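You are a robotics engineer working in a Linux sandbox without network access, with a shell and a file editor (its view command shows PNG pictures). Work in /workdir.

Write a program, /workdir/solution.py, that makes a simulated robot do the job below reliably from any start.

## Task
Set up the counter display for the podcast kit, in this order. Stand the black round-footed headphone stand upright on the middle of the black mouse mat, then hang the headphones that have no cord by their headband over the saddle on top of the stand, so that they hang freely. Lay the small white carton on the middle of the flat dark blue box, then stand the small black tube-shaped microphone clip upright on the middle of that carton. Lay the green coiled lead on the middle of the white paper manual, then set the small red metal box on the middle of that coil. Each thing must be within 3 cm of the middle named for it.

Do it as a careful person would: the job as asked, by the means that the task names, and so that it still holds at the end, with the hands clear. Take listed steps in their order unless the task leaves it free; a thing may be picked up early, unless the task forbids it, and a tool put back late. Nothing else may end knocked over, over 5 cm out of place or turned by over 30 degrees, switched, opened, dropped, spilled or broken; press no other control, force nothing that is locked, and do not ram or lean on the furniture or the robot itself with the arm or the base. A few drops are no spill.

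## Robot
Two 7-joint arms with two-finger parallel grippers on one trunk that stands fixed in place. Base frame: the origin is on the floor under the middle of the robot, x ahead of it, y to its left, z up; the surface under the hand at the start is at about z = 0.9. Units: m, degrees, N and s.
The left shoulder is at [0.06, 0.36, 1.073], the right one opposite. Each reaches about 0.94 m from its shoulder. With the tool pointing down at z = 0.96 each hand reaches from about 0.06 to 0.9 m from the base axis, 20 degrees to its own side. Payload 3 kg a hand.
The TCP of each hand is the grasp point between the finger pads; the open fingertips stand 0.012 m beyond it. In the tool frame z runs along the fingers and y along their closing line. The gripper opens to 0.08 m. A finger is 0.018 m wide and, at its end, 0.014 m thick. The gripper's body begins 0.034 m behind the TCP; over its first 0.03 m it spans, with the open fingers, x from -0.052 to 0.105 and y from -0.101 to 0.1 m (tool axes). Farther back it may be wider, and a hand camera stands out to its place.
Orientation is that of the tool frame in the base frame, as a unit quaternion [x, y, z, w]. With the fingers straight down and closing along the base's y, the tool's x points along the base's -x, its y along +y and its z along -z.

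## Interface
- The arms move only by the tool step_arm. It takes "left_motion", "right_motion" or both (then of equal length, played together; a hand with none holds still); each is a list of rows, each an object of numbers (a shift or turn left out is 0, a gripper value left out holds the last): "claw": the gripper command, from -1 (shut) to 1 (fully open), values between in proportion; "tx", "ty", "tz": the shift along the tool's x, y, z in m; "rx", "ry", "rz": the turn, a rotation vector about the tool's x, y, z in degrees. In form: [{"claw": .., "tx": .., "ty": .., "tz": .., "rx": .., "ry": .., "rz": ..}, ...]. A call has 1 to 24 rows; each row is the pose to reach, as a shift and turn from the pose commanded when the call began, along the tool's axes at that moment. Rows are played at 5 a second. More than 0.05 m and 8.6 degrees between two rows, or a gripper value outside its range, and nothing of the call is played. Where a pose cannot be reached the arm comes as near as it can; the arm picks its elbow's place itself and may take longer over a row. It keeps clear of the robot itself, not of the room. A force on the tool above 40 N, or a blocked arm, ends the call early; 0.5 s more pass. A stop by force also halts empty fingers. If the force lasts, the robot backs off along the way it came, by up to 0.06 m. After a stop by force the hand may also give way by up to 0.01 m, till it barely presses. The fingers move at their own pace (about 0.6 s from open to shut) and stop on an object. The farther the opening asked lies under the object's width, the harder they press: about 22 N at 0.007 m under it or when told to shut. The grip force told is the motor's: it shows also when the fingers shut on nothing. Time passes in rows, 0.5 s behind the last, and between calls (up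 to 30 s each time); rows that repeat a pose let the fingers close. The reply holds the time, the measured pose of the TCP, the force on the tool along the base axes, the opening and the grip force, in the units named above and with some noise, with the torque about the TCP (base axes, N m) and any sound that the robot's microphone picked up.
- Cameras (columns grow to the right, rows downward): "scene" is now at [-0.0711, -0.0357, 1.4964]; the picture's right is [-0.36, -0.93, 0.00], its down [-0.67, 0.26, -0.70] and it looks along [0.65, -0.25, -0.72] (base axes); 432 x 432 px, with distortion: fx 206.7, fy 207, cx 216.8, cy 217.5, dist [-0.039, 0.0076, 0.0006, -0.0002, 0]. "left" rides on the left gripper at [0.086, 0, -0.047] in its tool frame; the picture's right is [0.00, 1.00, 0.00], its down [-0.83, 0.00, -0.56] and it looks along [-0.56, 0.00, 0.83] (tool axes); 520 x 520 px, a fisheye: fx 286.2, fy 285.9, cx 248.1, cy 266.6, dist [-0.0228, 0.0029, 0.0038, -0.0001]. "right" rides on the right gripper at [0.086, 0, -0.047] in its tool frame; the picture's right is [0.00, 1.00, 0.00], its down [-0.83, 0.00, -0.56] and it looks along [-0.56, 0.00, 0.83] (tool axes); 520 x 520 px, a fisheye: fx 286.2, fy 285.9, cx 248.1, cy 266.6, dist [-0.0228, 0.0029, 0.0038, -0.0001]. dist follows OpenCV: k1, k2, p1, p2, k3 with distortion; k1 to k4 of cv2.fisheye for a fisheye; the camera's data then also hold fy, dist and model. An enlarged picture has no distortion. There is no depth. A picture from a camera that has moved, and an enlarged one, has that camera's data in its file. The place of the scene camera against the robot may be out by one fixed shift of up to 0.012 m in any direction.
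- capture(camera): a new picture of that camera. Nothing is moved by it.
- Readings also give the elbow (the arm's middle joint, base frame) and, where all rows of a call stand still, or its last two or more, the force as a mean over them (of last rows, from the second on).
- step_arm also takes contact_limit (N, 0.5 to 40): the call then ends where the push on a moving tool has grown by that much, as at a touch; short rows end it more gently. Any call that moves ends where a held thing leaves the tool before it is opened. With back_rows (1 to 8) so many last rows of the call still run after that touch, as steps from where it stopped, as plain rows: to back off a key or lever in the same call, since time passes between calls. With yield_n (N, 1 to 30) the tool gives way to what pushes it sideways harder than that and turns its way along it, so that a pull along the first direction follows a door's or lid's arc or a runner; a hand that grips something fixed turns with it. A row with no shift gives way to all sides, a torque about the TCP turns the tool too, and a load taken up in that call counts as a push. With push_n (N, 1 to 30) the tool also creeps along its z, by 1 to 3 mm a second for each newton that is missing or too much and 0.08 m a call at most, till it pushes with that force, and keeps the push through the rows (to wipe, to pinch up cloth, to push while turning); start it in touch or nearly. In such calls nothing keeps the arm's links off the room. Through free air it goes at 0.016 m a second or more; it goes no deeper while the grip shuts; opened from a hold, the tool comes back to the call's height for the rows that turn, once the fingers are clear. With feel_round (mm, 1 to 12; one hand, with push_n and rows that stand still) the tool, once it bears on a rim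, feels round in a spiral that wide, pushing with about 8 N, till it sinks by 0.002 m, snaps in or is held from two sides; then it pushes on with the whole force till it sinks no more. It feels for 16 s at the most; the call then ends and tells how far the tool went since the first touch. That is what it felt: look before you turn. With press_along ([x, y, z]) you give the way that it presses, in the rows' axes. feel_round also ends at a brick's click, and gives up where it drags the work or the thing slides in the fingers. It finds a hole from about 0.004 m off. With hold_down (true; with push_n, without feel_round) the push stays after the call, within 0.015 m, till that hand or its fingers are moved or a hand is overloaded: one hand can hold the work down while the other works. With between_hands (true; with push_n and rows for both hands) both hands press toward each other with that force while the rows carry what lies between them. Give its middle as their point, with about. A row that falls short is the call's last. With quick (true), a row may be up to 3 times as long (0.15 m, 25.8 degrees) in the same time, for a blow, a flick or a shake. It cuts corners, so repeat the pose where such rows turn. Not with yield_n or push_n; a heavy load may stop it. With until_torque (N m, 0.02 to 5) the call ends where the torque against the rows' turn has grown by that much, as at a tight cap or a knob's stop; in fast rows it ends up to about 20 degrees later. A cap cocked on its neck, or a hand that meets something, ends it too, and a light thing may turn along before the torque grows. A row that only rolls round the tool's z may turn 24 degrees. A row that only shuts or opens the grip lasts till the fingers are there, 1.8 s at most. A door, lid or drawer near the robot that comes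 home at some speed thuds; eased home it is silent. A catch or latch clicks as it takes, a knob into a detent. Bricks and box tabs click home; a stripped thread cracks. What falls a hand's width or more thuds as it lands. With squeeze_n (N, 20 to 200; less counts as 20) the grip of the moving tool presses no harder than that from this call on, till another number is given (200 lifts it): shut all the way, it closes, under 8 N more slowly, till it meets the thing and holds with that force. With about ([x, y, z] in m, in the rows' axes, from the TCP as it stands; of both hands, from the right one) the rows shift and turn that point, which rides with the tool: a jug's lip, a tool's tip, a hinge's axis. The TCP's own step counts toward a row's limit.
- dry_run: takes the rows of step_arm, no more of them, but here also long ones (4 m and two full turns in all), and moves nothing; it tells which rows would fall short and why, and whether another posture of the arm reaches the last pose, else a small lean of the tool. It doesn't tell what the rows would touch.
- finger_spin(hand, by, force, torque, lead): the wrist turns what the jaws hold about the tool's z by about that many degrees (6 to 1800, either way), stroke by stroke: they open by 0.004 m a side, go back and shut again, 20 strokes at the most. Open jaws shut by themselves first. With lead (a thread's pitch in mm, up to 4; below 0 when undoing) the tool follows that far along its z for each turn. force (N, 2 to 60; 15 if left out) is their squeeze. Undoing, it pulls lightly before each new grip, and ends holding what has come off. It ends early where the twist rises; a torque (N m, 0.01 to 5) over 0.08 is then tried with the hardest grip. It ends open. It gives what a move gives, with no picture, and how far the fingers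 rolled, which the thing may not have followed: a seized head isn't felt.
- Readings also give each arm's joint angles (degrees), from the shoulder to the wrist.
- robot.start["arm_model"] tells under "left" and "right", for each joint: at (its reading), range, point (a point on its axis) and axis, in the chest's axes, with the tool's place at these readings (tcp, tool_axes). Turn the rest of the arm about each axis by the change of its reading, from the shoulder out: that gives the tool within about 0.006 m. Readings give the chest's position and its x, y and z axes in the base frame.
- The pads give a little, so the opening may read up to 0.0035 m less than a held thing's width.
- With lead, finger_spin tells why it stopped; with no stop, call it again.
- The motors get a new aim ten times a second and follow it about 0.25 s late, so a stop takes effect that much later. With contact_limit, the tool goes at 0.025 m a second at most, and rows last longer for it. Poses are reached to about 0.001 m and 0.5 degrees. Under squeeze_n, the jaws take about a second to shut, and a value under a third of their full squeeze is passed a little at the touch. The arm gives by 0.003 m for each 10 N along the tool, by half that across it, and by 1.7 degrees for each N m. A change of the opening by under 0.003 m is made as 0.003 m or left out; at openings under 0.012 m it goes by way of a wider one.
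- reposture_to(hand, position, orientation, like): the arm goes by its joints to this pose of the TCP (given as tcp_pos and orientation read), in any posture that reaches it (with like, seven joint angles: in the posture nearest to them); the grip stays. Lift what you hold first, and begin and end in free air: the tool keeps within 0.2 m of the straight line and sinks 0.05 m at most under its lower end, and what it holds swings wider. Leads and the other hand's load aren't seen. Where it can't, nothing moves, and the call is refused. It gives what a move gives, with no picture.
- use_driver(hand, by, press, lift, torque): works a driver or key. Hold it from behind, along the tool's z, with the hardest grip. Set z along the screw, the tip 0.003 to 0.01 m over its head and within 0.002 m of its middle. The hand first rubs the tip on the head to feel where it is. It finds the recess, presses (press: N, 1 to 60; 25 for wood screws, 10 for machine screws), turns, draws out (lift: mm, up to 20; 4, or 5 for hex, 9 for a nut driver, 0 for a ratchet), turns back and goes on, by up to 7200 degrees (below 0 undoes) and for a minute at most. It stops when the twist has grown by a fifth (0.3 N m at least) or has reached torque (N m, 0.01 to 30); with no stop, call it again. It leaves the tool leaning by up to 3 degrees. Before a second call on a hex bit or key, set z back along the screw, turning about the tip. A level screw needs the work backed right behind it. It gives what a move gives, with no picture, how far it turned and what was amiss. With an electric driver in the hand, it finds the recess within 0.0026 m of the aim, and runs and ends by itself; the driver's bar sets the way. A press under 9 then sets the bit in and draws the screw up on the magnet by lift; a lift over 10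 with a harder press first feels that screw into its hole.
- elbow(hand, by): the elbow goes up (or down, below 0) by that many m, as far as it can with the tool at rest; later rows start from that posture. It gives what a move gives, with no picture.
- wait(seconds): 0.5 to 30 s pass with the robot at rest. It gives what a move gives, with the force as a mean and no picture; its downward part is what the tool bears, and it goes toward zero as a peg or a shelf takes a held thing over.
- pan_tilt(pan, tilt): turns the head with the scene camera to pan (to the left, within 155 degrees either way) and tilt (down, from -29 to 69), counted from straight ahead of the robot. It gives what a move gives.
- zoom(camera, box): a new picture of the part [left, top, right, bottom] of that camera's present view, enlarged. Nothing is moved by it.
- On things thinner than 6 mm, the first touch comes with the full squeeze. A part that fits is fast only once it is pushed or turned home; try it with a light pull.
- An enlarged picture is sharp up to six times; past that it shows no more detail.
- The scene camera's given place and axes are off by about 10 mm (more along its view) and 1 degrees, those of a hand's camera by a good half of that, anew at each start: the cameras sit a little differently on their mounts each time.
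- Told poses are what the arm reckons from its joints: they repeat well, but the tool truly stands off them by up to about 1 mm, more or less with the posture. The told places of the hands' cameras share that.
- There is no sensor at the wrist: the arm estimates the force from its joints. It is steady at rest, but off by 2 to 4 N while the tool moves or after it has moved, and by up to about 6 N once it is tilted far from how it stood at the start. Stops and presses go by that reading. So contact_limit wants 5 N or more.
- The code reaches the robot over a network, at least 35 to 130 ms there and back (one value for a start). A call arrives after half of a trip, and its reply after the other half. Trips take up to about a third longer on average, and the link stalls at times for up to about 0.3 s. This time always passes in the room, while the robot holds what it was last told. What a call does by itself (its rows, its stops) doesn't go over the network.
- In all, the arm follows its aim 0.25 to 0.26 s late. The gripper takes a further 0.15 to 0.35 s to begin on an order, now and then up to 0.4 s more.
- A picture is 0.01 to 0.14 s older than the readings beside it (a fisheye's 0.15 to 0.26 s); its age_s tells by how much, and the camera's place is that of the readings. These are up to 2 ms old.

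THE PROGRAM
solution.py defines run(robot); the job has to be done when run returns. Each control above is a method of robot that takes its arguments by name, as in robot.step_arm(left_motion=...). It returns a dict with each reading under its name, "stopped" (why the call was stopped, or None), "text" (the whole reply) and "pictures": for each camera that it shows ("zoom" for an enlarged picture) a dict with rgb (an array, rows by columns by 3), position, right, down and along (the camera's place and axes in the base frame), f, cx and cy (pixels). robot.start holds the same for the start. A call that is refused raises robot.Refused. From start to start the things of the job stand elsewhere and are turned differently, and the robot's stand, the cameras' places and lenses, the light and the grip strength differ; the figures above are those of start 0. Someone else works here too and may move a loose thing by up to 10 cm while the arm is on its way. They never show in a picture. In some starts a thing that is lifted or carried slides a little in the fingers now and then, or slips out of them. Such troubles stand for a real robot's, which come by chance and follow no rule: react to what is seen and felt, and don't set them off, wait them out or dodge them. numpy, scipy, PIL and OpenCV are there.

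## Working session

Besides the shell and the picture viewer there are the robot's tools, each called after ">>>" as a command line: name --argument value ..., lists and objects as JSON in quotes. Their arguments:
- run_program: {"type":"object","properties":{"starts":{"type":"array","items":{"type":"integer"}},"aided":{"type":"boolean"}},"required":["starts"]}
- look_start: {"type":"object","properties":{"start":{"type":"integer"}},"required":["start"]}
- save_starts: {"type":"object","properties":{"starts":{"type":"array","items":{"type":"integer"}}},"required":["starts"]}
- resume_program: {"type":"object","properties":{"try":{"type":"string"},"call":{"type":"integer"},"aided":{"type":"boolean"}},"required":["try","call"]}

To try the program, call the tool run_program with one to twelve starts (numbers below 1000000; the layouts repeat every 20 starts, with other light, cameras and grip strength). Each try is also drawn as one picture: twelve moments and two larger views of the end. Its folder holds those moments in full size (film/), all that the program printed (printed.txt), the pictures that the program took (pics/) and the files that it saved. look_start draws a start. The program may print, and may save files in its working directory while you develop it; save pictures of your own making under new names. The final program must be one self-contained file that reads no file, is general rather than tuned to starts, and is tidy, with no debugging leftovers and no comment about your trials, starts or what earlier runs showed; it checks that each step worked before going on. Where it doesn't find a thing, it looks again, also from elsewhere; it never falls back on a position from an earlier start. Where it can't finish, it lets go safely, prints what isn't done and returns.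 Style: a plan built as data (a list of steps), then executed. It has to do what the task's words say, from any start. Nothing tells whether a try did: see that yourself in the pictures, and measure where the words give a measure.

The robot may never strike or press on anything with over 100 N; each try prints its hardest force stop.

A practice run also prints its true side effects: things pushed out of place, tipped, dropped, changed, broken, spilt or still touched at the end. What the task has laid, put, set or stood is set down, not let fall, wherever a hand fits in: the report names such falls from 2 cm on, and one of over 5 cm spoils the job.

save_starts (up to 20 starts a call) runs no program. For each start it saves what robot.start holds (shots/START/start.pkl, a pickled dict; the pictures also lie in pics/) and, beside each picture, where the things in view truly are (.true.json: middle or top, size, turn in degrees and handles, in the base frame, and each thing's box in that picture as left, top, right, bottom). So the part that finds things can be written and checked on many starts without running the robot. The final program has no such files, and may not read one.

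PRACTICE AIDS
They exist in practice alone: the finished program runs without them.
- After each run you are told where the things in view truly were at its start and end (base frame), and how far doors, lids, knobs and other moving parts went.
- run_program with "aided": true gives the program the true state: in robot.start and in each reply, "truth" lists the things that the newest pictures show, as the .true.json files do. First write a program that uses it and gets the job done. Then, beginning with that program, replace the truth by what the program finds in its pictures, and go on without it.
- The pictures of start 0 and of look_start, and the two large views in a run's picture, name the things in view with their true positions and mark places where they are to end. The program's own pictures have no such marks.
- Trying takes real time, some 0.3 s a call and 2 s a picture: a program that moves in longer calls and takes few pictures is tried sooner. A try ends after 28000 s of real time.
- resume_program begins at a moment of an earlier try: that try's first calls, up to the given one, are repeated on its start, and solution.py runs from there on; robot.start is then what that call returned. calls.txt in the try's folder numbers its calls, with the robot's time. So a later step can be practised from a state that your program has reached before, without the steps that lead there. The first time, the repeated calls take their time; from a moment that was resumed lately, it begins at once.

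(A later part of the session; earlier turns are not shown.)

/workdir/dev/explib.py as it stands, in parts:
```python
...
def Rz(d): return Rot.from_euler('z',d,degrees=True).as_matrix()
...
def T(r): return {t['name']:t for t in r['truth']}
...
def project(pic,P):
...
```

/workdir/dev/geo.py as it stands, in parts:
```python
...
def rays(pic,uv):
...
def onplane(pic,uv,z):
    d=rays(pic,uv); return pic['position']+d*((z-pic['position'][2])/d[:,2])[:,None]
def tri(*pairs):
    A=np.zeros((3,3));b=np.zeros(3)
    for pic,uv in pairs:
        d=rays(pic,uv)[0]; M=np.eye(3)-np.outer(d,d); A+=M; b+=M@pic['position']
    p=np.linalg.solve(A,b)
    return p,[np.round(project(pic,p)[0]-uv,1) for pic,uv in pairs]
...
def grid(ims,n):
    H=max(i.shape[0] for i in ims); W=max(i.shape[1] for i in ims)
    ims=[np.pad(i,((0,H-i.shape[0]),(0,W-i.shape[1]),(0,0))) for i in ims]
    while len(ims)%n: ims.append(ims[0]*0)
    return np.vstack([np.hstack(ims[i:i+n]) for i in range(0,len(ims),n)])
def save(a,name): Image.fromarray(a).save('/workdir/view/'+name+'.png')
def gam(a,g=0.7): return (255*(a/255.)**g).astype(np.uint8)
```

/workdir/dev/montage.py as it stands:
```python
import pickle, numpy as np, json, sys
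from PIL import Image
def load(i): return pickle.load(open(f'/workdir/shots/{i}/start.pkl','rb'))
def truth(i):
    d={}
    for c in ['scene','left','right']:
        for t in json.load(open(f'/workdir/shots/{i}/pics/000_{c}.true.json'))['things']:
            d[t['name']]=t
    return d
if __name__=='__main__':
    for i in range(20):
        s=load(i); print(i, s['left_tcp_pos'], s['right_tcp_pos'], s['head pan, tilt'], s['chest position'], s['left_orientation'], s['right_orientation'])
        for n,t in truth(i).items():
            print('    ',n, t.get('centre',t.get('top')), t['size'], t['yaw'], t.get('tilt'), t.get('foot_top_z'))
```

>>> run_program --starts '[0,19,13]' --aided true

```text
start 0: the program ran to its end; ended at 15 s after 9 calls; force stops 0; side effects: none; picture: runs/005_start0/film.png
truly, at the start (base frame, m): headphone stand middle [0.524, 0.048, 1.011], turned 173.0 degrees; mouse mat middle [0.362, -0.203, 0.901], turned -48.0 degrees; spare headphones middle [0.371, -0.469, 1.004], turned 99.0 degrees; headphone stand saddle top [0.524, 0.048, 1.121], turned 173.0 degrees; microphone carton middle [0.631, -0.161, 0.93], turned 0.0 degrees; adapter box middle [0.745, -0.424, 0.925], turned 168.0 degrees; microphone clip middle [0.349, 0.101, 0.935], turned 75.0 degrees; coiled lead middle [0.74, -0.658, 0.915], turned 140.0 degrees; manual middle [0.447, -0.734, 0.907], turned 78.0 degrees; direct box middle [0.594, -0.572, 0.912], turned 80.0 degrees
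truly, at the end (base frame, m): mouse mat middle [0.362, -0.203, 0.901], turned -48.0 degrees; spare headphones middle [0.371, -0.469, 1.004], turned 99.0 degrees; adapter box middle [0.745, -0.424, 0.925], turned 168.0 degrees; coiled lead middle [0.74, -0.658, 0.915], turned 140.0 degrees; manual middle [0.447, -0.734, 0.907], turned 78.0 degrees; direct box middle [0.594, -0.572, 0.912], turned 80.0 degrees; channel one level knob middle [0.553, 0.369, 0.944], turned to 70.0 degrees (shut 0.0, open 270.0); channel one bass knob middle [0.596, 0.369, 0.944], turned to 135.0 degrees (shut 0.0, open 270.0); channel one treble knob middle [0.639, 0.369, 0.944], turned to 160.0 degrees (shut 0.0, open 270.0); small mixer middle [0.615, 0.294, 0.917], turned -90.0 degrees
truly, parts that move: channel four level knob turns from 0 (shut) to 270 (open) degrees: 110 at the start, 110 to 110 on the way, 110 at the end; channel four bass knob turns from 0 (shut) to 270 (open) degrees: 70 at the start, 70 to 70 on the way, 70 at the end; channel three level knob turns from 0 (shut) to 270 (open) degrees: 160 at the start, 160 to 160 on the way, 160 at the end; channel four treble knob turns from 0 (shut) to 270 (open) degrees: 135 at the start, 135 to 135 on the way, 135 at the end; channel three bass knob turns from 0 (shut) to 270 (open) degrees: 110 at the start, 110 to 110 on the way, 110 at the end; channel three treble knob turns from 0 (shut) to 270 (open) degrees: 70 at the start, 70 to 70 on the way, 70 at the end; channel one level knob turns from 0 (shut) to 270 (open) degrees: 70 at the start, 70 to 70 on the way, 70 at the end; channel two level knob turns from 0 (shut) to 270 (open) degrees: 135 at the start, 135 to 135 on the way, 135 at the end
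step_arm real 3.4 clock 2.0 stopped None []
  err [-0.0004  0.0004  0.0002] [ 0.1 -0.1 -0. ] q [37.8, -4.0, -12.5, 81.4, -0.9, 102.6, 35.2] F [1.2, 0.3, 1.3] w 0.0801
pan_tilt real 3.6 clock 4.3 stopped None []
capture real 1.7 clock None stopped None ['scene']
step_arm real 5.1 clock 7.9 stopped None []
  err [ 0.0003 -0.0002 -0.0014] [-0.  -0.2  0. ] q [27.1, 1.1, -10.1, 79.0, -34.6, 123.7, 118.5] F [0.0, 1.5, 2.4] w 0.0801
capture real 2.5 clock None stopped None ['left']
step_arm real 5.5 clock 11.9 stopped None []
  err [-0.0003  0.0012 -0.0001] [ 0.2  0.  -0.4] q [-22.8, -1.7, 22.4, 71.1, -23.8, 122.7, 114.0] F [-2.0, -0.3, 1.5] w 0.0801
capture real 2.8 clock None stopped None ['right']
pan_tilt real 3.7 clock 14.9 stopped None []
capture real 1.3 clock None stopped None ['scene']

start 19: the program ran to its end; ended at 14 s after 9 calls; force stops 0; side effects: none; picture: runs/005_start19/film.png
truly, at the start (base frame, m): headphone stand middle [0.369, 0.011, 1.011], turned -15.0 degrees; mouse mat middle [0.402, -0.261, 0.901], turned -98.0 degrees; spare headphones middle [0.362, -0.507, 1.004], turned 99.0 degrees; headphone stand saddle top [0.369, 0.011, 1.121], turned -15.0 degrees; microphone carton middle [0.724, -0.073, 0.93], turned 0.0 degrees; adapter box middle [0.724, -0.296, 0.925], turned 166.0 degrees; microphone clip middle [0.308, 0.203, 0.935], turned -140.0 degrees; coiled lead middle [0.711, -0.785, 0.915], turned 11.0 degrees; manual middle [0.454, -0.857, 0.907], turned 79.0 degrees; direct box middle [0.678, -0.54, 0.912], turned 15.0 degrees
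truly, at the end (base frame, m): mouse mat middle [0.402, -0.261, 0.901], turned -98.0 degrees; spare headphones middle [0.362, -0.507, 1.004], turned 99.0 degrees; adapter box middle [0.724, -0.296, 0.925], turned 166.0 degrees; microphone clip middle [0.308, 0.203, 0.935], turned -140.0 degrees; coiled lead middle [0.711, -0.785, 0.915], turned 11.0 degrees; manual middle [0.454, -0.857, 0.907], turned 79.0 degrees; direct box middle [0.678, -0.54, 0.912], turned 15.0 degrees; boom forearm middle [0.149, 0.495, 1.275], turned to -0.0 degrees (shut -40.0, open 60.0); channel two level knob middle [0.553, 0.356, 0.944], turned to 135.0 degrees (shut 0.0, open 270.0); channel one level knob middle [0.553, 0.406, 0.944], turned to 70.0 degrees (shut 0.0, open 270.0); channel two bass knob middle [0.596, 0.356, 0.944], turned to 160.0 degrees (shut 0.0, open 270.0); channel one bass knob middle [0.596, 0.406, 0.944], turned to 135.0 degrees (shut 0.0, open 270.0); channel one treble knob middle [0.639, 0.406, 0.944], turned to 160.0 degrees (shut 0.0, open 270.0); small mixer middle [0.615, 0.331, 0.917], turned -90.0 degrees
truly, parts that move: channel four level knob turns from 0 (shut) to 270 (open) degrees: 110 at the start, 110 to 110 on the way, 110 at the end; channel four bass knob turns from 0 (shut) to 270 (open) degrees: 70 at the start, 70 to 70 on the way, 70 at the end; channel three level knob turns from 0 (shut) to 270 (open) degrees: 160 at the start, 160 to 160 on the way, 160 at the end; channel four treble knob turns from 0 (shut) to 270 (open) degrees: 135 at the start, 135 to 135 on the way, 135 at the end; channel three bass knob turns from 0 (shut) to 270 (open) degrees: 110 at the start, 110 to 110 on the way, 110 at the end; boom forearm turns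 from -40 (shut) to 60 (open) degrees: -0 at the start, -0 to -0 on the way, -0 at the end; channel two level knob turns from 0 (shut) to 270 (open) degrees: 135 at the start, 135 to 135 on the way, 135 at the end; channel one level knob turns from 0 (shut) to 270 (open) degrees: 70 at the start, 70 to 70 on the way, 70 at the end
step_arm real 3.8 clock 2.0 stopped None []
  err [-0.0003  0.0007  0.0001] [-0.1 -0.4 -0.1] q [35.6, -3.9, -10.7, 81.3, -0.4, 102.7, 34.8] F [-0.9, -1.8, 1.3] w 0.08
pan_tilt real 2.7 clock 4.1 stopped None []
capture real 1.6 clock None stopped None ['scene']
step_arm real 5.6 clock 7.5 stopped None []
  err [-0.0008 -0.0003  0.0007] [-0.2 -0.2  0.3] q [25.4, 1.0, -8.3, 78.9, -34.9, 123.8, 118.7] F [-1.9, 0.9, 0.7] w 0.08
capture real 2.0 clock None stopped None ['left']
{'name': 'boom forearm', 'centre': [0.149, 0.495, 1.275], 'handles': [[0.15, 0.554, 1.338]], 'moves': 'turns', 'axis': [-1.0, 0.0, 0.0], 'pivot': [0.15, 0.685, 1.449], 'now': -0.0, 'shut_open': [-40.0, 60.0]}
step_arm real 5.5 clock 11.5 stopped None []
  err [ 0.0002 -0.0002  0.0001] [-0.3 -0.  -0.2] q [-31.4, -1.3, 30.7, 70.4, -23.7, 123.2, 113.6] F [0.7, 1.1, -0.1] w 0.08
capture real 2.6 clock None stopped None ['right']
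{'name': 'boom forearm', 'centre': [0.149, 0.495, 1.275], 'handles': [[0.15, 0.554, 1.338]], 'moves': 'turns', 'axis': [-1.0, 0.0, 0.0], 'pivot': [0.15, 0.685, 1.449], 'now': -0.0, 'shut_open': [-40.0, 60.0]}
pan_tilt real 2.8 clock 14.4 stopped None []
capture real 1.3 clock None stopped None ['scene']
{'name': 'boom forearm', 'centre': [0.149, 0.495, 1.275], 'handles': [[0.15, 0.554, 1.338]], 'moves': 'turns', 'axis': [-1.0, 0.0, 0.0], 'pivot': [0.15, 0.685, 1.449], 'now': -0.0, 'shut_open': [-40.0, 60.0]}

start 13: the program ran to its end; ended at 15 s after 9 calls; force stops 0; side effects: none; picture: runs/005_start13/film.png
truly, at the start (base frame, m): headphone stand middle [0.446, 0.269, 1.011], turned 105.0 degrees; mouse mat middle [0.4, 0.054, 0.901], turned -90.0 degrees; spare headphones middle [0.336, -0.128, 1.004], turned -155.0 degrees; headphone stand saddle top [0.446, 0.269, 1.121], turned 105.0 degrees; microphone carton middle [0.622, 0.243, 0.93], turned 0.0 degrees; adapter box middle [0.656, -0.061, 0.925], turned 91.0 degrees; microphone clip middle [0.468, 0.392, 0.935], turned -117.0 degrees; coiled lead middle [0.717, -0.539, 0.915], turned 11.0 degrees; manual middle [0.363, -0.647, 0.907], turned 44.0 degrees; direct box middle [0.609, -0.214, 0.912], turned -103.0 degrees
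truly, at the end (base frame, m): headphone stand middle [0.446, 0.269, 1.011], turned 105.0 degrees; spare headphones middle [0.336, -0.128, 1.004], turned -155.0 degrees; headphone stand saddle top [0.446, 0.269, 1.121], turned 105.0 degrees; microphone clip middle [0.468, 0.392, 0.935], turned -117.0 degrees; coiled lead middle [0.717, -0.539, 0.915], turned 11.0 degrees; manual middle [0.363, -0.647, 0.907], turned 44.0 degrees; channel four level knob middle [0.503, 0.492, 0.944], turned to 110.0 degrees (shut 0.0, open 270.0); channel four bass knob middle [0.546, 0.492, 0.944], turned to 70.0 degrees (shut 0.0, open 270.0); channel four treble knob middle [0.589, 0.492, 0.944], turned to 135.0 degrees (shut 0.0, open 270.0); channel three level knob middle [0.503, 0.542, 0.944], turned to 160.0 degrees (shut 0.0, open 270.0)
truly, parts that move: channel four level knob turns from 0 (shut) to 270 (open) degrees: 110 at the start, 110 to 110 on the way, 110 at the end; channel four bass knob turns from 0 (shut) to 270 (open) degrees: 70 at the start, 70 to 70 on the way, 70 at the end; channel four treble knob turns from 0 (shut) to 270 (open) degrees: 135 at the start, 135 to 135 on the way, 135 at the end; channel three level knob turns from 0 (shut) to 270 (open) degrees: 160 at the start, 160 to 160 on the way, 160 at the end; channel three bass knob turns from 0 (shut) to 270 (open) degrees: 110 at the start, 110 to 110 on the way, 110 at the end
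step_arm real 3.0 clock 1.8 stopped None []
  err [0.0003 0.0004 0.0005] [-0.3 -0.  -0.1] q [25.7, -4.0, -1.2, 81.6, 0.1, 102.3, 34.3] F [-1.1, 1.0, 1.0] w 0.0801
pan_tilt real 2.8 clock 4.0 stopped None []
capture real 1.7 clock None stopped None ['scene']
step_arm real 5.2 clock 7.7 stopped None []
  err [-0.001  -0.0001  0.0005] [0.  0.1 0.1] q [16.6, 1.1, 0.8, 78.8, -35.1, 124.1, 118.6] F [-2.0, -0.5, 0.4] w 0.0801
capture real 2.1 clock None stopped None ['left']
step_arm real 7.3 clock 11.8 stopped None []
  err [0.0006 0.0003 0.0001] [-0.1 -0.   0. ] q [-12.3, -1.3, 12.1, 70.7, -24.0, 123.0, 113.7] F [2.1, -2.4, -0.4] w 0.0801
capture real 3.0 clock None stopped None ['right']
pan_tilt real 3.7 clock 14.7 stopped None []
capture real 1.4 clock None stopped None ['scene']
```

```bash
cd /workdir; grep -h -E "name|err" runs/00[567]*/printed.txt | cut -c1-330; python3 - <<'E'
import sys; sys.path.insert(0,'dev')
from geo import *
import glob
ims=[]
for f in sorted(glob.glob('runs/*/rec.pkl'))[-3:]:
    d=pickle.load(open(f,'rb')); ims+=[p['rgb'] for t,p in d]
save(gam(grid(ims,4)),'a')
E
```

```text
  err [-0.0004  0.0004  0.0002] [ 0.1 -0.1 -0. ] q [37.8, -4.0, -12.5, 81.4, -0.9, 102.6, 35.2] F [1.2, 0.3, 1.3] w 0.0801
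  err [ 0.0003 -0.0002 -0.0014] [-0.  -0.2  0. ] q [27.1, 1.1, -10.1, 79.0, -34.6, 123.7, 118.5] F [0.0, 1.5, 2.4] w 0.0801
  err [-0.0003  0.0012 -0.0001] [ 0.2  0.  -0.4] q [-22.8, -1.7, 22.4, 71.1, -23.8, 122.7, 114.0] F [-2.0, -0.3, 1.5] w 0.0801
  err [0.0003 0.0004 0.0005] [-0.3 -0.  -0.1] q [25.7, -4.0, -1.2, 81.6, 0.1, 102.3, 34.3] F [-1.1, 1.0, 1.0] w 0.0801
  err [-0.001  -0.0001  0.0005] [0.  0.1 0.1] q [16.6, 1.1, 0.8, 78.8, -35.1, 124.1, 118.6] F [-2.0, -0.5, 0.4] w 0.0801
  err [0.0006 0.0003 0.0001] [-0.1 -0.   0. ] q [-12.3, -1.3, 12.1, 70.7, -24.0, 123.0, 113.7] F [2.1, -2.4, -0.4] w 0.0801
  err [-0.0003  0.0007  0.0001] [-0.1 -0.4 -0.1] q [35.6, -3.9, -10.7, 81.3, -0.4, 102.7, 34.8] F [-0.9, -1.8, 1.3] w 0.08
  err [-0.0008 -0.0003  0.0007] [-0.2 -0.2  0.3] q [25.4, 1.0, -8.3, 78.9, -34.9, 123.8, 118.7] F [-1.9, 0.9, 0.7] w 0.08
{'name': 'boom forearm', 'centre': [0.149, 0.495, 1.275], 'handles': [[0.15, 0.554, 1.338]], 'moves': 'turns', 'axis': [-1.0, 0.0, 0.0], 'pivot': [0.15, 0.685, 1.449], 'now': -0.0, 'shut_open': [-40.0, 60.0]}
  err [ 0.0002 -0.0002  0.0001] [-0.3 -0.  -0.2] q [-31.4, -1.3, 30.7, 70.4, -23.7, 123.2, 113.6] F [0.7, 1.1, -0.1] w 0.08
{'name': 'boom forearm', 'centre': [0.149, 0.495, 1.275], 'handles': [[0.15, 0.554, 1.338]], 'moves': 'turns', 'axis': [-1.0, 0.0, 0.0], 'pivot': [0.15, 0.685, 1.449], 'now': -0.0, 'shut_open': [-40.0, 60.0]}
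{'name': 'boom forearm', 'centre': [0.149, 0.495, 1.275], 'handles': [[0.15, 0.554, 1.338]], 'moves': 'turns', 'axis': [-1.0, 0.0, 0.0], 'pivot': [0.15, 0.685, 1.449], 'now': -0.0, 'shut_open': [-40.0, 60.0]}
```

View /workdir/view/a.png

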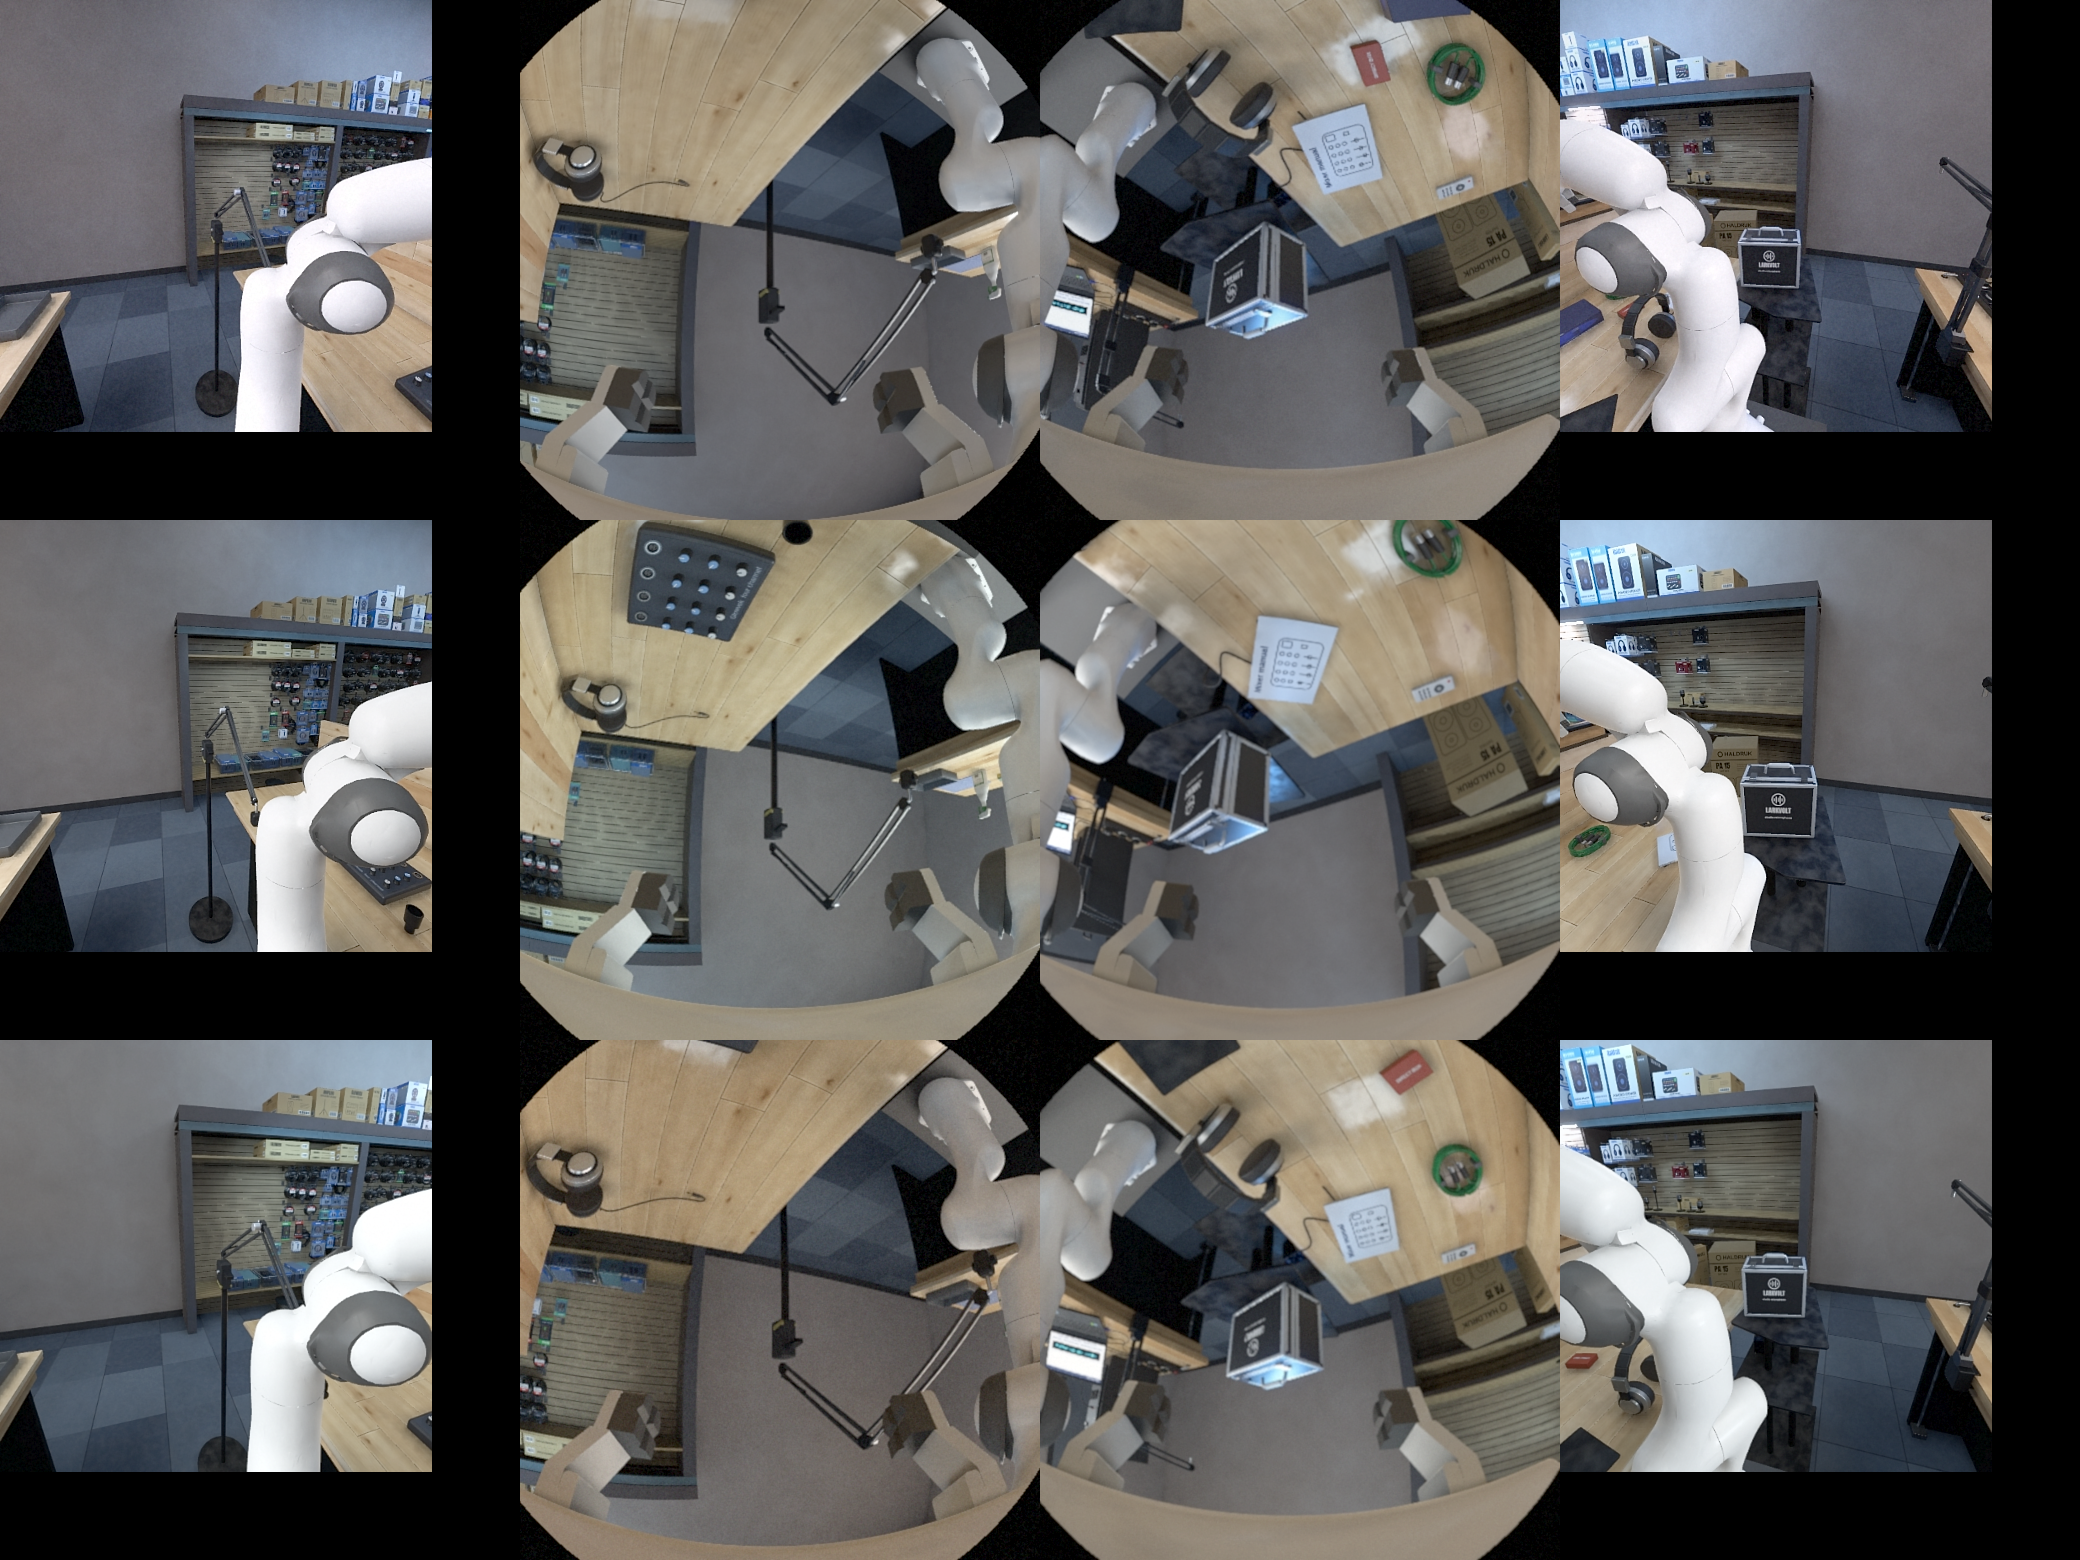

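```bash
cd /workdir; python3 - <<'E'
import sys; sys.path.insert(0,'dev')
from geo import *
np.set_printoptions(precision=4,suppress=True)
d=dict(pickle.load(open('runs/004_start0/rec.pkl','rb')))
r1,r2,s1=d['r1'],d['r2'],d['s1']
for n,a,b,c in [('rail end',(270,302),(402,322),(186,200)),('low bar',(263,270),(380,286),(192,233)),('cam',(88,345),(122,345),(362,158)),('clamp knob',(90,281),(129,256),(367,229)),('corner',(101,201),(116,143),(375,326))]:
    print(n,tri((r1,a),(r2,b),(s1,c)))
def onx(pic,uv,x):
    r=rays(pic,uv); return pic['position']+r*((x-pic['position'][0])/r[:,0])[:,None]
print('walltop',onx(r2,[(450,331)],0.918), onx(r1,[(400,292)],0.918), onx(s1,[(60,206)],0.918))
print('wallfoot',onplane(r2,[(200,143),(350,147)],0.9), onplane(r1,[(400,92)],0.9))
d=dict(pickle.load(open('runs/005_start0/rec.pkl','rb')))
for a,b in [((241,233),(166,325)),((180,232),(240,305)),((238,288),(173,262)),((182,288),(229,223))]: print('case',tri((d['s2'],a),(d['r1'],b)))
print('boom',onx(d['l1'],[(316,400),(248,332),(408,272),(413,245),(413,235),(251,250)],0.15))
d=dict(pickle.load(open('runs/003_start0/rec.pkl','rb')))
def loc(p,c,yaw): return (p-np.array([c[0],c[1],0.9]))@Rz(yaw)
S=(0.524,0.048)
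print('bar top corners')
for n,o in [('a',[('stand1',(108,428)),('saddle3',(41,272)),('saddle2',(170,453)),('saddle1',(177,398))]),('b',[('stand1',(308,430)),('saddle3',(293,272)),('saddle2',(236,193)),('saddle1',(228,249))]),('c',[('stand1',(305,460)),('saddle3',(287,316)),('saddle2',(317,213)),('saddle1',(333,262))]),('d',[('stand1',(114,458)),('saddle3',(65,317)),('saddle2',(249,470)),('saddle1',(256,405))]),('b low',[('stand1',(307,417)),('saddle3',(291,255)),('saddle1',(232,226))])]:
    p,e=tri(*[(d[k],uv) for k,uv in o]); print(n,loc(p,S,173),e)
E
cat > dev/kin.py <<'E'
import numpy as np
from scipy.spatial.transform import Rotation as Rot
class Arm:
    def __init__(s,m,chest=(0,0,1.073)):
        s.at=np.radians(m['at']); s.lim=np.radians(m['range']); s.pt=np.array(m['point'])+chest; s.ax=np.array(m['axis']); s.ax/=np.linalg.norm(s.ax,axis=1)[:,None]
        s.tcp=np.array(m['tcp'])+chest; s.R=np.array(m['tool_axes']).T
    def fk(s,q):
        R=np.eye(3); t=np.zeros(3); P=[];A=[]
        for i in range(7):
            P.append(R@s.pt[i]+t); A.append(R@s.ax[i])
            r=Rot.from_rotvec(s.ax[i]*(q[i]-s.at[i])).as_matrix()
            t=t+R@(s.pt[i]-r@s.pt[i]); R=R@r
        p=R@s.tcp+t; P=np.array(P);A=np.array(A)
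        return p,R@s.R,np.vstack([np.cross(A,p-P).T,A.T]),P
    def follow(s,q,p1,R1,n=60,W=np.ones(7)):
        p0,R0,_,_=s.fk(q); rv=Rot.from_matrix(R0.T@R1).as_rotvec()
        for a in np.linspace(0,1,n+1)[1:]:
            pt=p0+(p1-p0)*a; Rt=R0@Rot.from_rotvec(rv*a).as_matrix()
            for _ in range(2):
                p,R,J,_=s.fk(q); e=np.r_[pt-p,Rot.from_matrix(Rt@R.T).as_rotvec()]
                q=q+W*(J.T@np.linalg.solve((J*W)@J.T+1e-5*np.eye(6),e))
        return q
E
python3 - <<'E'
import sys,re; sys.path.insert(0,'/workdir/dev')
from kin import *; from geo import *
np.set_printoptions(precision=1,suppress=True,linewidth=200)
s=load(0); A={h:Arm(s['arm_model'][h]) for h in ('left','right')}
qs=[eval(re.search(r'q (\[.*?\])',l).group(1)) for l in open('/workdir/runs/003_start0/printed.txt') if ' err' in l]
hs=['right']+['left']*8+['right']*7
cur={h:np.radians(s[h+'_joint angles']) for h in A}
for h,q in zip(hs,qs):
    q=np.radians(q); p,R,_,P=A[h].fk(q); g=A[h].follow(cur[h],p,R)
    print(h,np.degrees(q),'pred-true',np.degrees(g-q),'elbow mm',1000*(A[h].fk(g)[3][3]-P[3])); cur[h]=q
E
```

```text
rail end (array([ 0.9059, -0.5045,  1.305 ]), [array([2.1, 1. ]), array([0.3, 2.7]), array([2.3, 3.1])])
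low bar (array([ 0.9227, -0.5249,  1.2309]), [array([1.9, 1.4]), array([0.5, 1.4]), array([2.3, 2.4])])
cam (array([ 0.9048, -0.9639,  1.3493]), [array([2.6, 3. ]), array([2.8, 3.9]), array([4.7, 5.4])])
clamp knob (array([ 0.8767, -0.9651,  1.194 ]), [array([2.1, 1.8]), array([ 2.7, -0.2]), array([3.8, 1.1])])
corner (array([ 0.9143, -1.0505,  0.9048]), [array([0.1, 1.7]), array([2.7, 1.2]), array([2.3, 2. ])])
walltop [[ 0.918  -0.419   1.3121]] [[ 0.918  -0.2933  1.3141]] [[ 0.918  -0.258   1.3247]]
wallfoot [[ 0.9144 -0.8748  0.9   ]
 [ 0.9231 -0.5473  0.9   ]] [[ 0.922  -0.2299  0.9   ]]
case (array([-0.0318, -0.834 ,  1.1897]), [array([-1.1,  7.2]), array([ 2. , 10.2])])
case (array([ 0.2196, -0.8257,  1.1807]), [array([-0.7,  4. ]), array([1.8, 7.6])])
case (array([-0.0337, -0.8222,  0.9688]), [array([-0.2,  0.9]), array([0.4, 1.1])])
case (array([ 0.2049, -0.7879,  0.9522]), [array([ 0.1, -0.5]), array([-0.2, -0.8])])
boom [[0.15   0.7788 1.4601]
 [0.15   1.1413 1.2829]
 [0.15   0.5181 1.2235]
 [0.15   0.4994 1.1819]
 [0.15   0.4957 1.1654]
 [0.15   1.1176 0.9993]]
bar top corners
a [0.0144 0.0646 0.2249] [array([-2.5, -2.3]), array([2.9, 3.1]), array([ 0.6, -1.6]), array([-0.6,  1. ])]
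b [ 0.0133 -0.0179  0.2236] [array([-9.4, -5.4]), array([27.4, -0.2]), array([-1.2, 10.7]), array([1.9, 8.3])]
c [-0.0129 -0.0178  0.2235] [array([-9.4, -5.8]), array([27.4, -0.8]), array([ 1.8, 12.3]), array([-2.3,  9.6])]
d [-0.0126  0.0653  0.2244] [array([ 0.2, -2.6]), array([1.5, 1.7]), array([2.3, 1.3]), array([-2.3,  1.2])]
b low [ 0.0118 -0.0164  0.2161] [array([-12.7,  -5.8]), array([22.9, -0.6]), array([ 3.2, 11.5])]
right [  5.7 -40.5 -16.8 102.4 -11.8 116.5 -12.5] pred-true [ 0.4 -0.1 -0.2 -0.  -0.1  0.   0.2] elbow mm [-0.1 -1.2 -0.2]
left [ 48.8 -30.1  -1.5 126.5  -7.6  75.4  41.9] pred-true [ 1.5 -0.  -1.1 -0.  -0.6  0.1  0.6] elbow mm [ 2.9  2.6 -0.1]
left [ 67.  -37.6 -46.8 126.1  -9.8  70.2 -56.5] pred-true [-0.5  0.3  0.3  0.   0.4 -0.1 -0.3] elbow mm [-0.9 -1.7  1. ]
left [ 79.2 -23.7 -48.  118.   -1.5  65.1 -50.9] pred-true [-1.1  0.5  0.8  0.   0.7 -0.  -0.5] elbow mm [-1.7 -2.5  0.9]
left [ 76.6  21.3 -45.8  72.5  -3.4 107.3 -52.6] pred-true [ 1.2  0.4 -1.7  0.   0.7 -0.  -0.5] elbow mm [-1.3 -2.  -0.7]
left [ 81.6 -26.3 -33.8 124.4 -31.2  64.7  51.8] pred-true [-2.9  0.8  2.2  0.1  1.4 -0.7 -1. ] elbow mm [-5.7 -4.6  1.8]
left [ 84.6 -62.4 -32.  146.3 -28.3  91.2   7.3] pred-true [ 0. -0. -0. -0. -0.  0.  0.] elbow mm [ 0.2  0.1 -0.1]
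left [ 82.5 -81.9 -57.  159.2 -47.   74.6 -25.6] pred-true [-0.1  0.1  0.   0.   0.1 -0.1 -0.1] elbow mm [-0.5 -0.2  0.7]
left [ 68.8 -60.5 -23.  115.6 -23.5 120.3  -0.3] pred-true [ 0.1 -0.  -0.  -0.  -0.   0.   0.1] elbow mm [ 0.4  0.2 -0.2]
right [  3.7 -71.  -19.1 141.8 -17.1 101.6 -17.3] pred-true [-0.5  0.1  0.1  0.   0.2 -0.1 -0.3] elbow mm [0.1 2.4 0.8]
right [  55.6  -59.7  -65.1  104.3  -32.7  108.7 -102.3] pred-true [ 0.5 -0.9  0.3 -0.1 -0.7  0.5  0.7] elbow mm [ 0.6 -3.  -3.9]
right [ 43.  -51.3 -18.8 131.5 -46.6 107.4 -76.6] pred-true [ 0.5 -0.1 -0.2 -0.  -0.2  0.3  0.2] elbow mm [ 1.2 -1.9 -0.5]
right [ 25.8 -67.4 -36.1 136.5 -26.3  96.  -42.9] pred-true [-0.2  0.1  0.1  0.   0.1 -0.1 -0.2] elbow mm [-0.2  1.2  0.7]
right [ 149.1  -57.2 -144.8   26.9  -35.8  118.6  -23.8] pred-true [-3.5 -1.1 11.9  1.7 -9.1  0.9  2.3] elbow mm [-3.3 -4.2  3.9]
right [  96.8  -28.4 -113.    95.3  -25.8   69.2  -11.6] pred-true [ 5.   4.5 -7.7  0.4  6.  -1.7 -3.5] elbow mm [ 6.9 20.   9.3]
right [  83.3   20.5 -112.7  118.    19.2   74.7  -16.9] pred-true [ 0.2 -0.1 -0.1  0.  -0.1 -0.   0.1] elbow mm [-0.4 -0.6  0.3]
```

>>> save_starts --starts '[20,21,22,23,24,25,26,27,28,29,30,31,32,33,34,35,36,37,38,39]'

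```text
shots/20: start.pkl, pics/000_scene.true.json, pics/000_right.true.json, pics/000_left.true.json
shots/21: start.pkl, pics/000_scene.true.json, pics/000_right.true.json, pics/000_left.true.json
shots/22: start.pkl, pics/000_scene.true.json, pics/000_right.true.json, pics/000_left.true.json
shots/23: start.pkl, pics/000_scene.true.json, pics/000_right.true.json, pics/000_left.true.json
shots/24: start.pkl, pics/000_scene.true.json, pics/000_right.true.json, pics/000_left.true.json
shots/25: start.pkl, pics/000_scene.true.json, pics/000_right.true.json, pics/000_left.true.json
shots/26: start.pkl, pics/000_scene.true.json, pics/000_right.true.json, pics/000_left.true.json
shots/27: start.pkl, pics/000_scene.true.json, pics/000_right.true.json, pics/000_left.true.json
shots/28: start.pkl, pics/000_scene.true.json, pics/000_right.true.json, pics/000_left.true.json
shots/29: start.pkl, pics/000_scene.true.json, pics/000_right.true.json, pics/000_left.true.json
shots/30: start.pkl, pics/000_scene.true.json, pics/000_right.true.json, pics/000_left.true.json
shots/31: start.pkl, pics/000_scene.true.json, pics/000_right.true.json, pics/000_left.true.json
shots/32: start.pkl, pics/000_scene.true.json, pics/000_right.true.json, pics/000_left.true.json
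shots/33: start.pkl, pics/000_scene.true.json, pics/000_right.true.json, pics/000_left.true.json
shots/34: start.pkl, pics/000_scene.true.json, pics/000_right.true.json, pics/000_left.true.json
shots/35: start.pkl, pics/000_scene.true.json, pics/000_right.true.json, pics/000_left.true.json
shots/36: start.pkl, pics/000_scene.true.json, pics/000_right.true.json, pics/000_left.true.json
shots/37: start.pkl, pics/000_scene.true.json, pics/000_right.true.json, pics/000_left.true.json
shots/38: start.pkl, pics/000_scene.true.json, pics/000_right.true.json, pics/000_left.true.json
shots/39: start.pkl, pics/000_scene.true.json, pics/000_right.true.json, pics/000_left.true.json
```

```bash
cd /workdir; python3 - <<'E'
import sys; sys.path.insert(0,'dev')
from geo import *
np.set_printoptions(precision=2,suppress=True,linewidth=200)
out={}
for i in range(40):
    s=load(i); t=truth(i); row=[]
    for c in ('left','right','scene'):
        pic=s['pictures'][c]; im=cv2.GaussianBlur(pic['rgb'],(0,0),0.7).astype(np.float32)
        def samp(P):
            uv=project(pic,P); ok=(np.hypot(uv[:,0]-260,uv[:,1]-240)<200)&(uv[:,1]<340) if c!='scene' else (uv.min(1)>5)&(uv.max(1)<425)
            uv=uv[ok].round().astype(int); return im[uv[:,1],uv[:,0]]
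        X,Y=np.meshgrid(np.arange(0.3,0.8,0.01),np.arange(-0.9,0.7,0.01))
        w=samp(np.c_[X.ravel(),Y.ravel(),np.full(X.size,0.9)]); w=w[(w[:,0]>w[:,2]*1.15)&(w[:,1]>60)]; wood=np.median(w,0)
        def add(n,v):
            if len(v)>5: out.setdefault(n+('/s' if c=='scene' else ''),[]).append(np.median(v,0)/wood)
        out.setdefault('wood'+('/s' if c=='scene' else ''),[]).append(wood)
        for n in ['mouse mat','microphone carton','adapter box','manual','direct box']:
            o=t[n]; a,b=np.meshgrid(np.linspace(-.4,.4,7),np.linspace(-.4,.4,7))
            P=np.c_[a.ravel()*o['size'][0],b.ravel()*o['size'][1],np.full(49,o['size'][2]/2)]@Rz(o['yaw']).T+o['centre']; add(n,samp(P))
        o=t['coiled lead']; a=np.linspace(0,6.28,40); v=samp(np.c_[.056*np.cos(a),.056*np.sin(a),0*a+.005]+o['centre']); add('coil',v[v[:,1]>v[:,0]])
        o=t['spare headphones']; a=np.linspace(-.04,.04,10); add('band',samp(np.c_[a,0*a,0*a+.098]@Rz(o['yaw']).T+o['centre']))
        o=t['headphone stand']; a=np.linspace(0,6.28,20); add('foot',samp(np.c_[.03*np.cos(a),.03*np.sin(a),0*a-.105]+o['centre']))
for k in sorted(out):
    v=np.array(out[k]); l=np.log(v)
    f=np.c_[v.mean(1),l[:,2]-l[:,0],l[:,1]-(l[:,0]+l[:,2])/2]
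    print('%-20s'%k,len(v),'lum',np.percentile(f[:,0],[0,5,50,95,100]),'b/r',np.percentile(f[:,1],[0,5,50,95,100]),'g',np.percentile(f[:,2],[0,50,100]), 'rgb',np.median(v,0))
print([ (i,truth(i)['headphone stand']['centre']==truth(i+20)['headphone stand']['centre'], load(i)['left_tcp_pos']==load(i+20)['left_tcp_pos']) for i in range(20)])
print([(load(i)['pictures']['left']['rgb'].shape[0],load(i)['pictures']['left']['f'],load(i)['pictures']['scene']['rgb'].shape[0],load(i)['pictures']['scene']['f'],load(i)['pictures']['scene']['position'][2]) for i in range(0,40,4)])
E
```

```text
adapter box          80 lum [0.32 0.34 0.38 0.43 0.53] b/r [0.92 0.96 1.04 1.15 1.21] g [-0.35 -0.26 -0.2 ] rgb [0.23 0.29 0.64]
adapter box/s        40 lum [0.34 0.37 0.4  0.43 0.45] b/r [0.92 0.93 0.99 1.1  1.11] g [-0.33 -0.27 -0.25] rgb [0.24 0.3  0.65]
band                 44 lum [0.22 0.25 0.3  0.36 0.43] b/r [0.39 0.49 0.57 0.67 0.68] g [-0.1  -0.06 -0.02] rgb [0.22 0.28 0.39]
band/s               40 lum [0.16 0.28 0.33 0.86 1.1 ] b/r [0.   0.11 0.51 0.65 0.67] g [-0.09 -0.06  0.3 ] rgb [0.26 0.32 0.42]
coil                 48 lum [0.2  0.23 0.32 0.4  0.46] b/r [0.2  0.29 0.6  0.78 0.93] g [0.26 0.54 0.78] rgb [0.19 0.44 0.34]
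coil/s               40 lum [0.27 0.29 0.34 0.4  0.42] b/r [0.13 0.24 0.43 0.54 0.75] g [-0.01  0.37  0.65] rgb [0.24 0.42 0.35]
direct box           75 lum [0.29 0.4  0.49 0.66 0.74] b/r [-0.85 -0.78 -0.6  -0.2   0.44] g [-0.42 -0.37 -0.04] rgb [0.71 0.36 0.39]
direct box/s         40 lum [0.24 0.27 0.5  0.78 0.89] b/r [-0.76 -0.71 -0.41  0.27  0.43] g [-0.39 -0.27 -0.01] rgb [0.69 0.39 0.44]
foot                 56 lum [0.14 0.15 0.19 0.25 0.28] b/r [0.36 0.55 0.65 0.75 0.83] g [-0.14 -0.07 -0.01] rgb [0.14 0.18 0.27]
foot/s               40 lum [0.15 0.15 0.2  0.26 0.29] b/r [0.36 0.45 0.58 0.72 0.75] g [-0.13 -0.07 -0.01] rgb [0.15 0.19 0.27]
manual               39 lum [1.15 1.27 1.38 1.54 1.59] b/r [0.56 0.57 0.61 0.65 0.71] g [-0.08 -0.06 -0.05] rgb [1.01 1.28 1.86]
manual/s             40 lum [1.1  1.19 1.34 1.46 1.49] b/r [0.43 0.53 0.62 0.67 0.68] g [-0.1  -0.07 -0.05] rgb [0.99 1.23 1.8 ]
microphone carton    79 lum [1.25 1.29 1.4  1.54 1.63] b/r [0.44 0.45 0.49 0.53 0.59] g [-0.08 -0.07 -0.05] rgb [1.1  1.31 1.78]
microphone carton/s  40 lum [1.02 1.16 1.41 1.52 1.54] b/r [0.18 0.32 0.48 0.51 0.52] g [-0.08 -0.07 -0.02] rgb [1.11 1.32 1.79]
mouse mat            80 lum [0.2  0.21 0.23 0.26 0.3 ] b/r [0.47 0.53 0.59 0.68 0.74] g [-0.11 -0.07 -0.04] rgb [0.17 0.22 0.31]
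mouse mat/s          40 lum [0.22 0.23 0.25 0.27 0.27] b/r [0.47 0.5  0.57 0.65 0.71] g [-0.1  -0.07 -0.03] rgb [0.19 0.23 0.33]
wood                 80 lum [ 92.   108.32 129.17 148.68 162.33] b/r [-0.54 -0.39 -0.29 -0.21 -0.2 ] g [0.02 0.05 0.11] rgb [144.  132.5 109.5]
wood/s               40 lum [110.33 116.1  131.83 155.97 165.  ] b/r [-0.45 -0.39 -0.28 -0.22 -0.21] g [0.02 0.05 0.08] rgb [152.  134.5 111. ]
[(0, True, False), (1, True, False), (2, True, False), (3, True, False), (4, True, False), (5, True, False), (6, True, False), (7, True, False), (8, True, False), (9, True, False), (10, True, False), (11, True, False), (12, True, False), (13, True, False), (14, True, False), (15, True, False), (16, True, False), (17, True, False), (18, True, False), (19, True, False)]
[(520, 286.2, 432, 206.7, np.float64(1.4964)), (520, 286.2, 432, 234.1, np.float64(1.4914)), (520, 286.2, 432, 210.8, np.float64(1.5145)), (520, 286.2, 432, 174.3, np.float64(1.5165)), (520, 286.2, 432, 223.5, np.float64(1.4964)), (520, 286.2, 432, 175.1, np.float64(1.5072)), (520, 286.2, 432, 187.4, np.float64(1.4842)), (520, 286.2, 432, 182.9, np.float64(1.4985)), (520, 286.2, 432, 234.2, np.float64(1.5104)), (520, 286.2, 432, 196.1, np.float64(1.492))]
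```

```bash
cd /workdir; python3 - <<'E'
import sys; sys.path.insert(0,'dev')
from geo import *
for i in [0,4,11,18]:
    s=load(i)
    for c in ('left','right'):
        im=s['pictures'][c]['rgb']; w=im[150:330,100:420].reshape(-1,3).astype(float); print(i,c,np.median(w,0),np.median(w[(w[:,0]>w[:,2]*1.15)&(w[:,1]>60)],0), im.dtype)
for i in range(20): print(i,load(i+20)['left_tcp_pos'],load(i+20)['right_tcp_pos'],load(i+20)['left_joint angles'],load(i+20)['right_joint angles'])
E
```

```text
0 left [150. 133. 107.] [155. 140. 113.] uint8
0 right [118. 107.  89.] [127. 114.  93.] uint8
4 left [167. 154. 128.] [168. 154. 128.] uint8
4 right [146. 143. 119.] [142. 136. 111.] uint8
11 left [122. 110.  91.] [127. 116.  95.] uint8
11 right [143. 127. 105.] [149. 133. 108.] uint8
18 left [115. 110.  91.] [126. 121.  99.] uint8
18 right [160. 140. 109.] [164. 143. 111.] uint8
0 [0.3341, -0.0296, 1.3702] [0.3539, -0.4811, 1.3616] [48.5, -7.7, 5.6, 82.6, 0.8, 105.2, 54.1] [-9.3, -35.5, -7.4, 108.2, -4.5, 107.1, -16.7]
1 [0.4732, 0.107, 1.361] [0.443, -0.1974, 1.411] [25.8, -7.1, 5.1, 83.3, 0.6, 103.7, 31.0] [12.4, -14.5, 8.1, 82.7, 2.2, 111.7, 21.0]
2 [0.3355, -0.0044, 1.3867] [0.3352, -0.4046, 1.4039] [42.9, -9.8, 8.4, 81.9, 1.5, 107.8, 51.6] [4.9, -37.3, -6.9, 102.0, -4.6, 115.1, -2.5]
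3 [0.3341, 0.0344, 1.4101] [0.4995, -0.3358, 1.373] [39.2, -13.0, 8.4, 81.3, 2.0, 111.5, 48.1] [0.9, -14.1, 1.7, 88.8, 0.4, 105.2, 2.7]
4 [0.3353, 0.004, 1.3731] [0.3809, -0.3005, 1.4618] [36.4, -12.7, 12.9, 87.0, 2.9, 105.3, 49.6] [4.9, -22.6, 3.3, 80.7, 1.5, 121.8, 8.7]
5 [0.4104, -0.0193, 1.3366] [0.3925, -0.5003, 1.4431] [40.8, -3.1, 6.2, 82.6, 0.3, 100.4, 47.1] [-12.6, -19.9, -6.7, 81.9, -2.5, 117.8, -20.2]
6 [0.3357, -0.005, 1.3991] [0.3952, -0.3728, 1.4104] [43.3, -8.3, 8.3, 78.2, 1.3, 110.0, 51.9] [2.9, -27.7, -3.0, 94.6, -1.5, 113.1, -0.4]
7 [0.3323, -0.0477, 1.373] [0.3722, -0.4285, 1.3763] [45.1, -4.9, 10.2, 78.8, 0.9, 106.0, 55.5] [1.3, -34.0, -7.7, 104.7, -4.5, 109.0, -6.7]
8 [0.4082, 0.044, 1.3814] [0.4091, -0.3665, 1.4062] [29.1, -7.9, 11.5, 80.7, 1.6, 107.1, 40.9] [4.3, -26.0, -3.3, 94.0, -1.6, 112.0, 0.7]
9 [0.3368, -0.0045, 1.4264] [0.3713, -0.313, 1.453] [46.2, -4.4, 6.1, 69.1, 0.4, 115.3, 52.5] [2.7, -25.8, 3.3, 85.2, 1.7, 120.4, 6.6]
10 [0.4101, 0.0176, 1.3363] [0.3731, -0.3099, 1.4276] [37.3, -8.2, 6.3, 88.4, 0.9, 99.7, 43.6] [3.1, -28.6, 3.3, 92.1, 1.8, 116.4, 6.9]
11 [0.4663, 0.1338, 1.3809] [0.4725, -0.3862, 1.3611] [18.4, -8.9, 9.1, 82.0, 1.5, 106.8, 27.9] [1.6, -19.7, -3.8, 96.2, -1.3, 103.5, -2.4]
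12 [0.3286, 0.0688, 1.4324] [0.4203, -0.3779, 1.405] [36.7, -15.3, 7.7, 79.6, 2.3, 115.5, 45.2] [3.5, -24.3, -4.1, 92.8, -1.8, 111.5, -0.8]
13 [0.3294, 0.0642, 1.4182] [0.4153, -0.2504, 1.3834] [32.0, -16.7, 11.4, 83.3, 3.5, 113.1, 44.2] [5.9, -24.9, 7.3, 96.8, 3.3, 107.8, 13.5]
14 [0.335, 0.0222, 1.409] [0.3876, -0.3456, 1.3576] [42.6, -11.1, 6.6, 79.6, 1.4, 111.4, 49.6] [4.0, -33.9, -0.9, 108.2, -0.5, 105.7, 3.2]
15 [0.4747, 0.098, 1.37] [0.3915, -0.2865, 1.4553] [21.4, -5.1, 10.0, 79.5, 0.9, 105.5, 31.5] [6.0, -21.5, 4.0, 81.0, 1.7, 120.3, 10.6]
16 [0.3361, 0.0038, 1.3804] [0.3529, -0.3317, 1.4116] [41.4, -11.7, 8.9, 85.0, 1.9, 106.5, 50.6] [1.6, -33.8, 2.0, 98.8, 1.2, 114.9, 3.7]
17 [0.403, 0.0787, 1.4014] [0.453, -0.3603, 1.4013] [30.4, -10.6, 7.4, 80.3, 1.4, 110.2, 38.2] [2.5, -19.5, -1.7, 89.3, -0.6, 110.1, 0.6]
18 [0.3352, -0.0215, 1.361] [0.3416, -0.3453, 1.429] [45.2, -9.8, 7.6, 86.2, 1.3, 103.5, 53.0] [4.7, -33.4, -0.9, 95.2, -0.5, 118.3, 3.9]
19 [0.3303, -0.0602, 1.3365] [0.4462, -0.525, 1.3654] [52.1, -6.3, 4.7, 86.3, 0.5, 99.9, 56.8] [-18.6, -18.2, -3.4, 94.1, -1.1, 104.1, -22.1]
```

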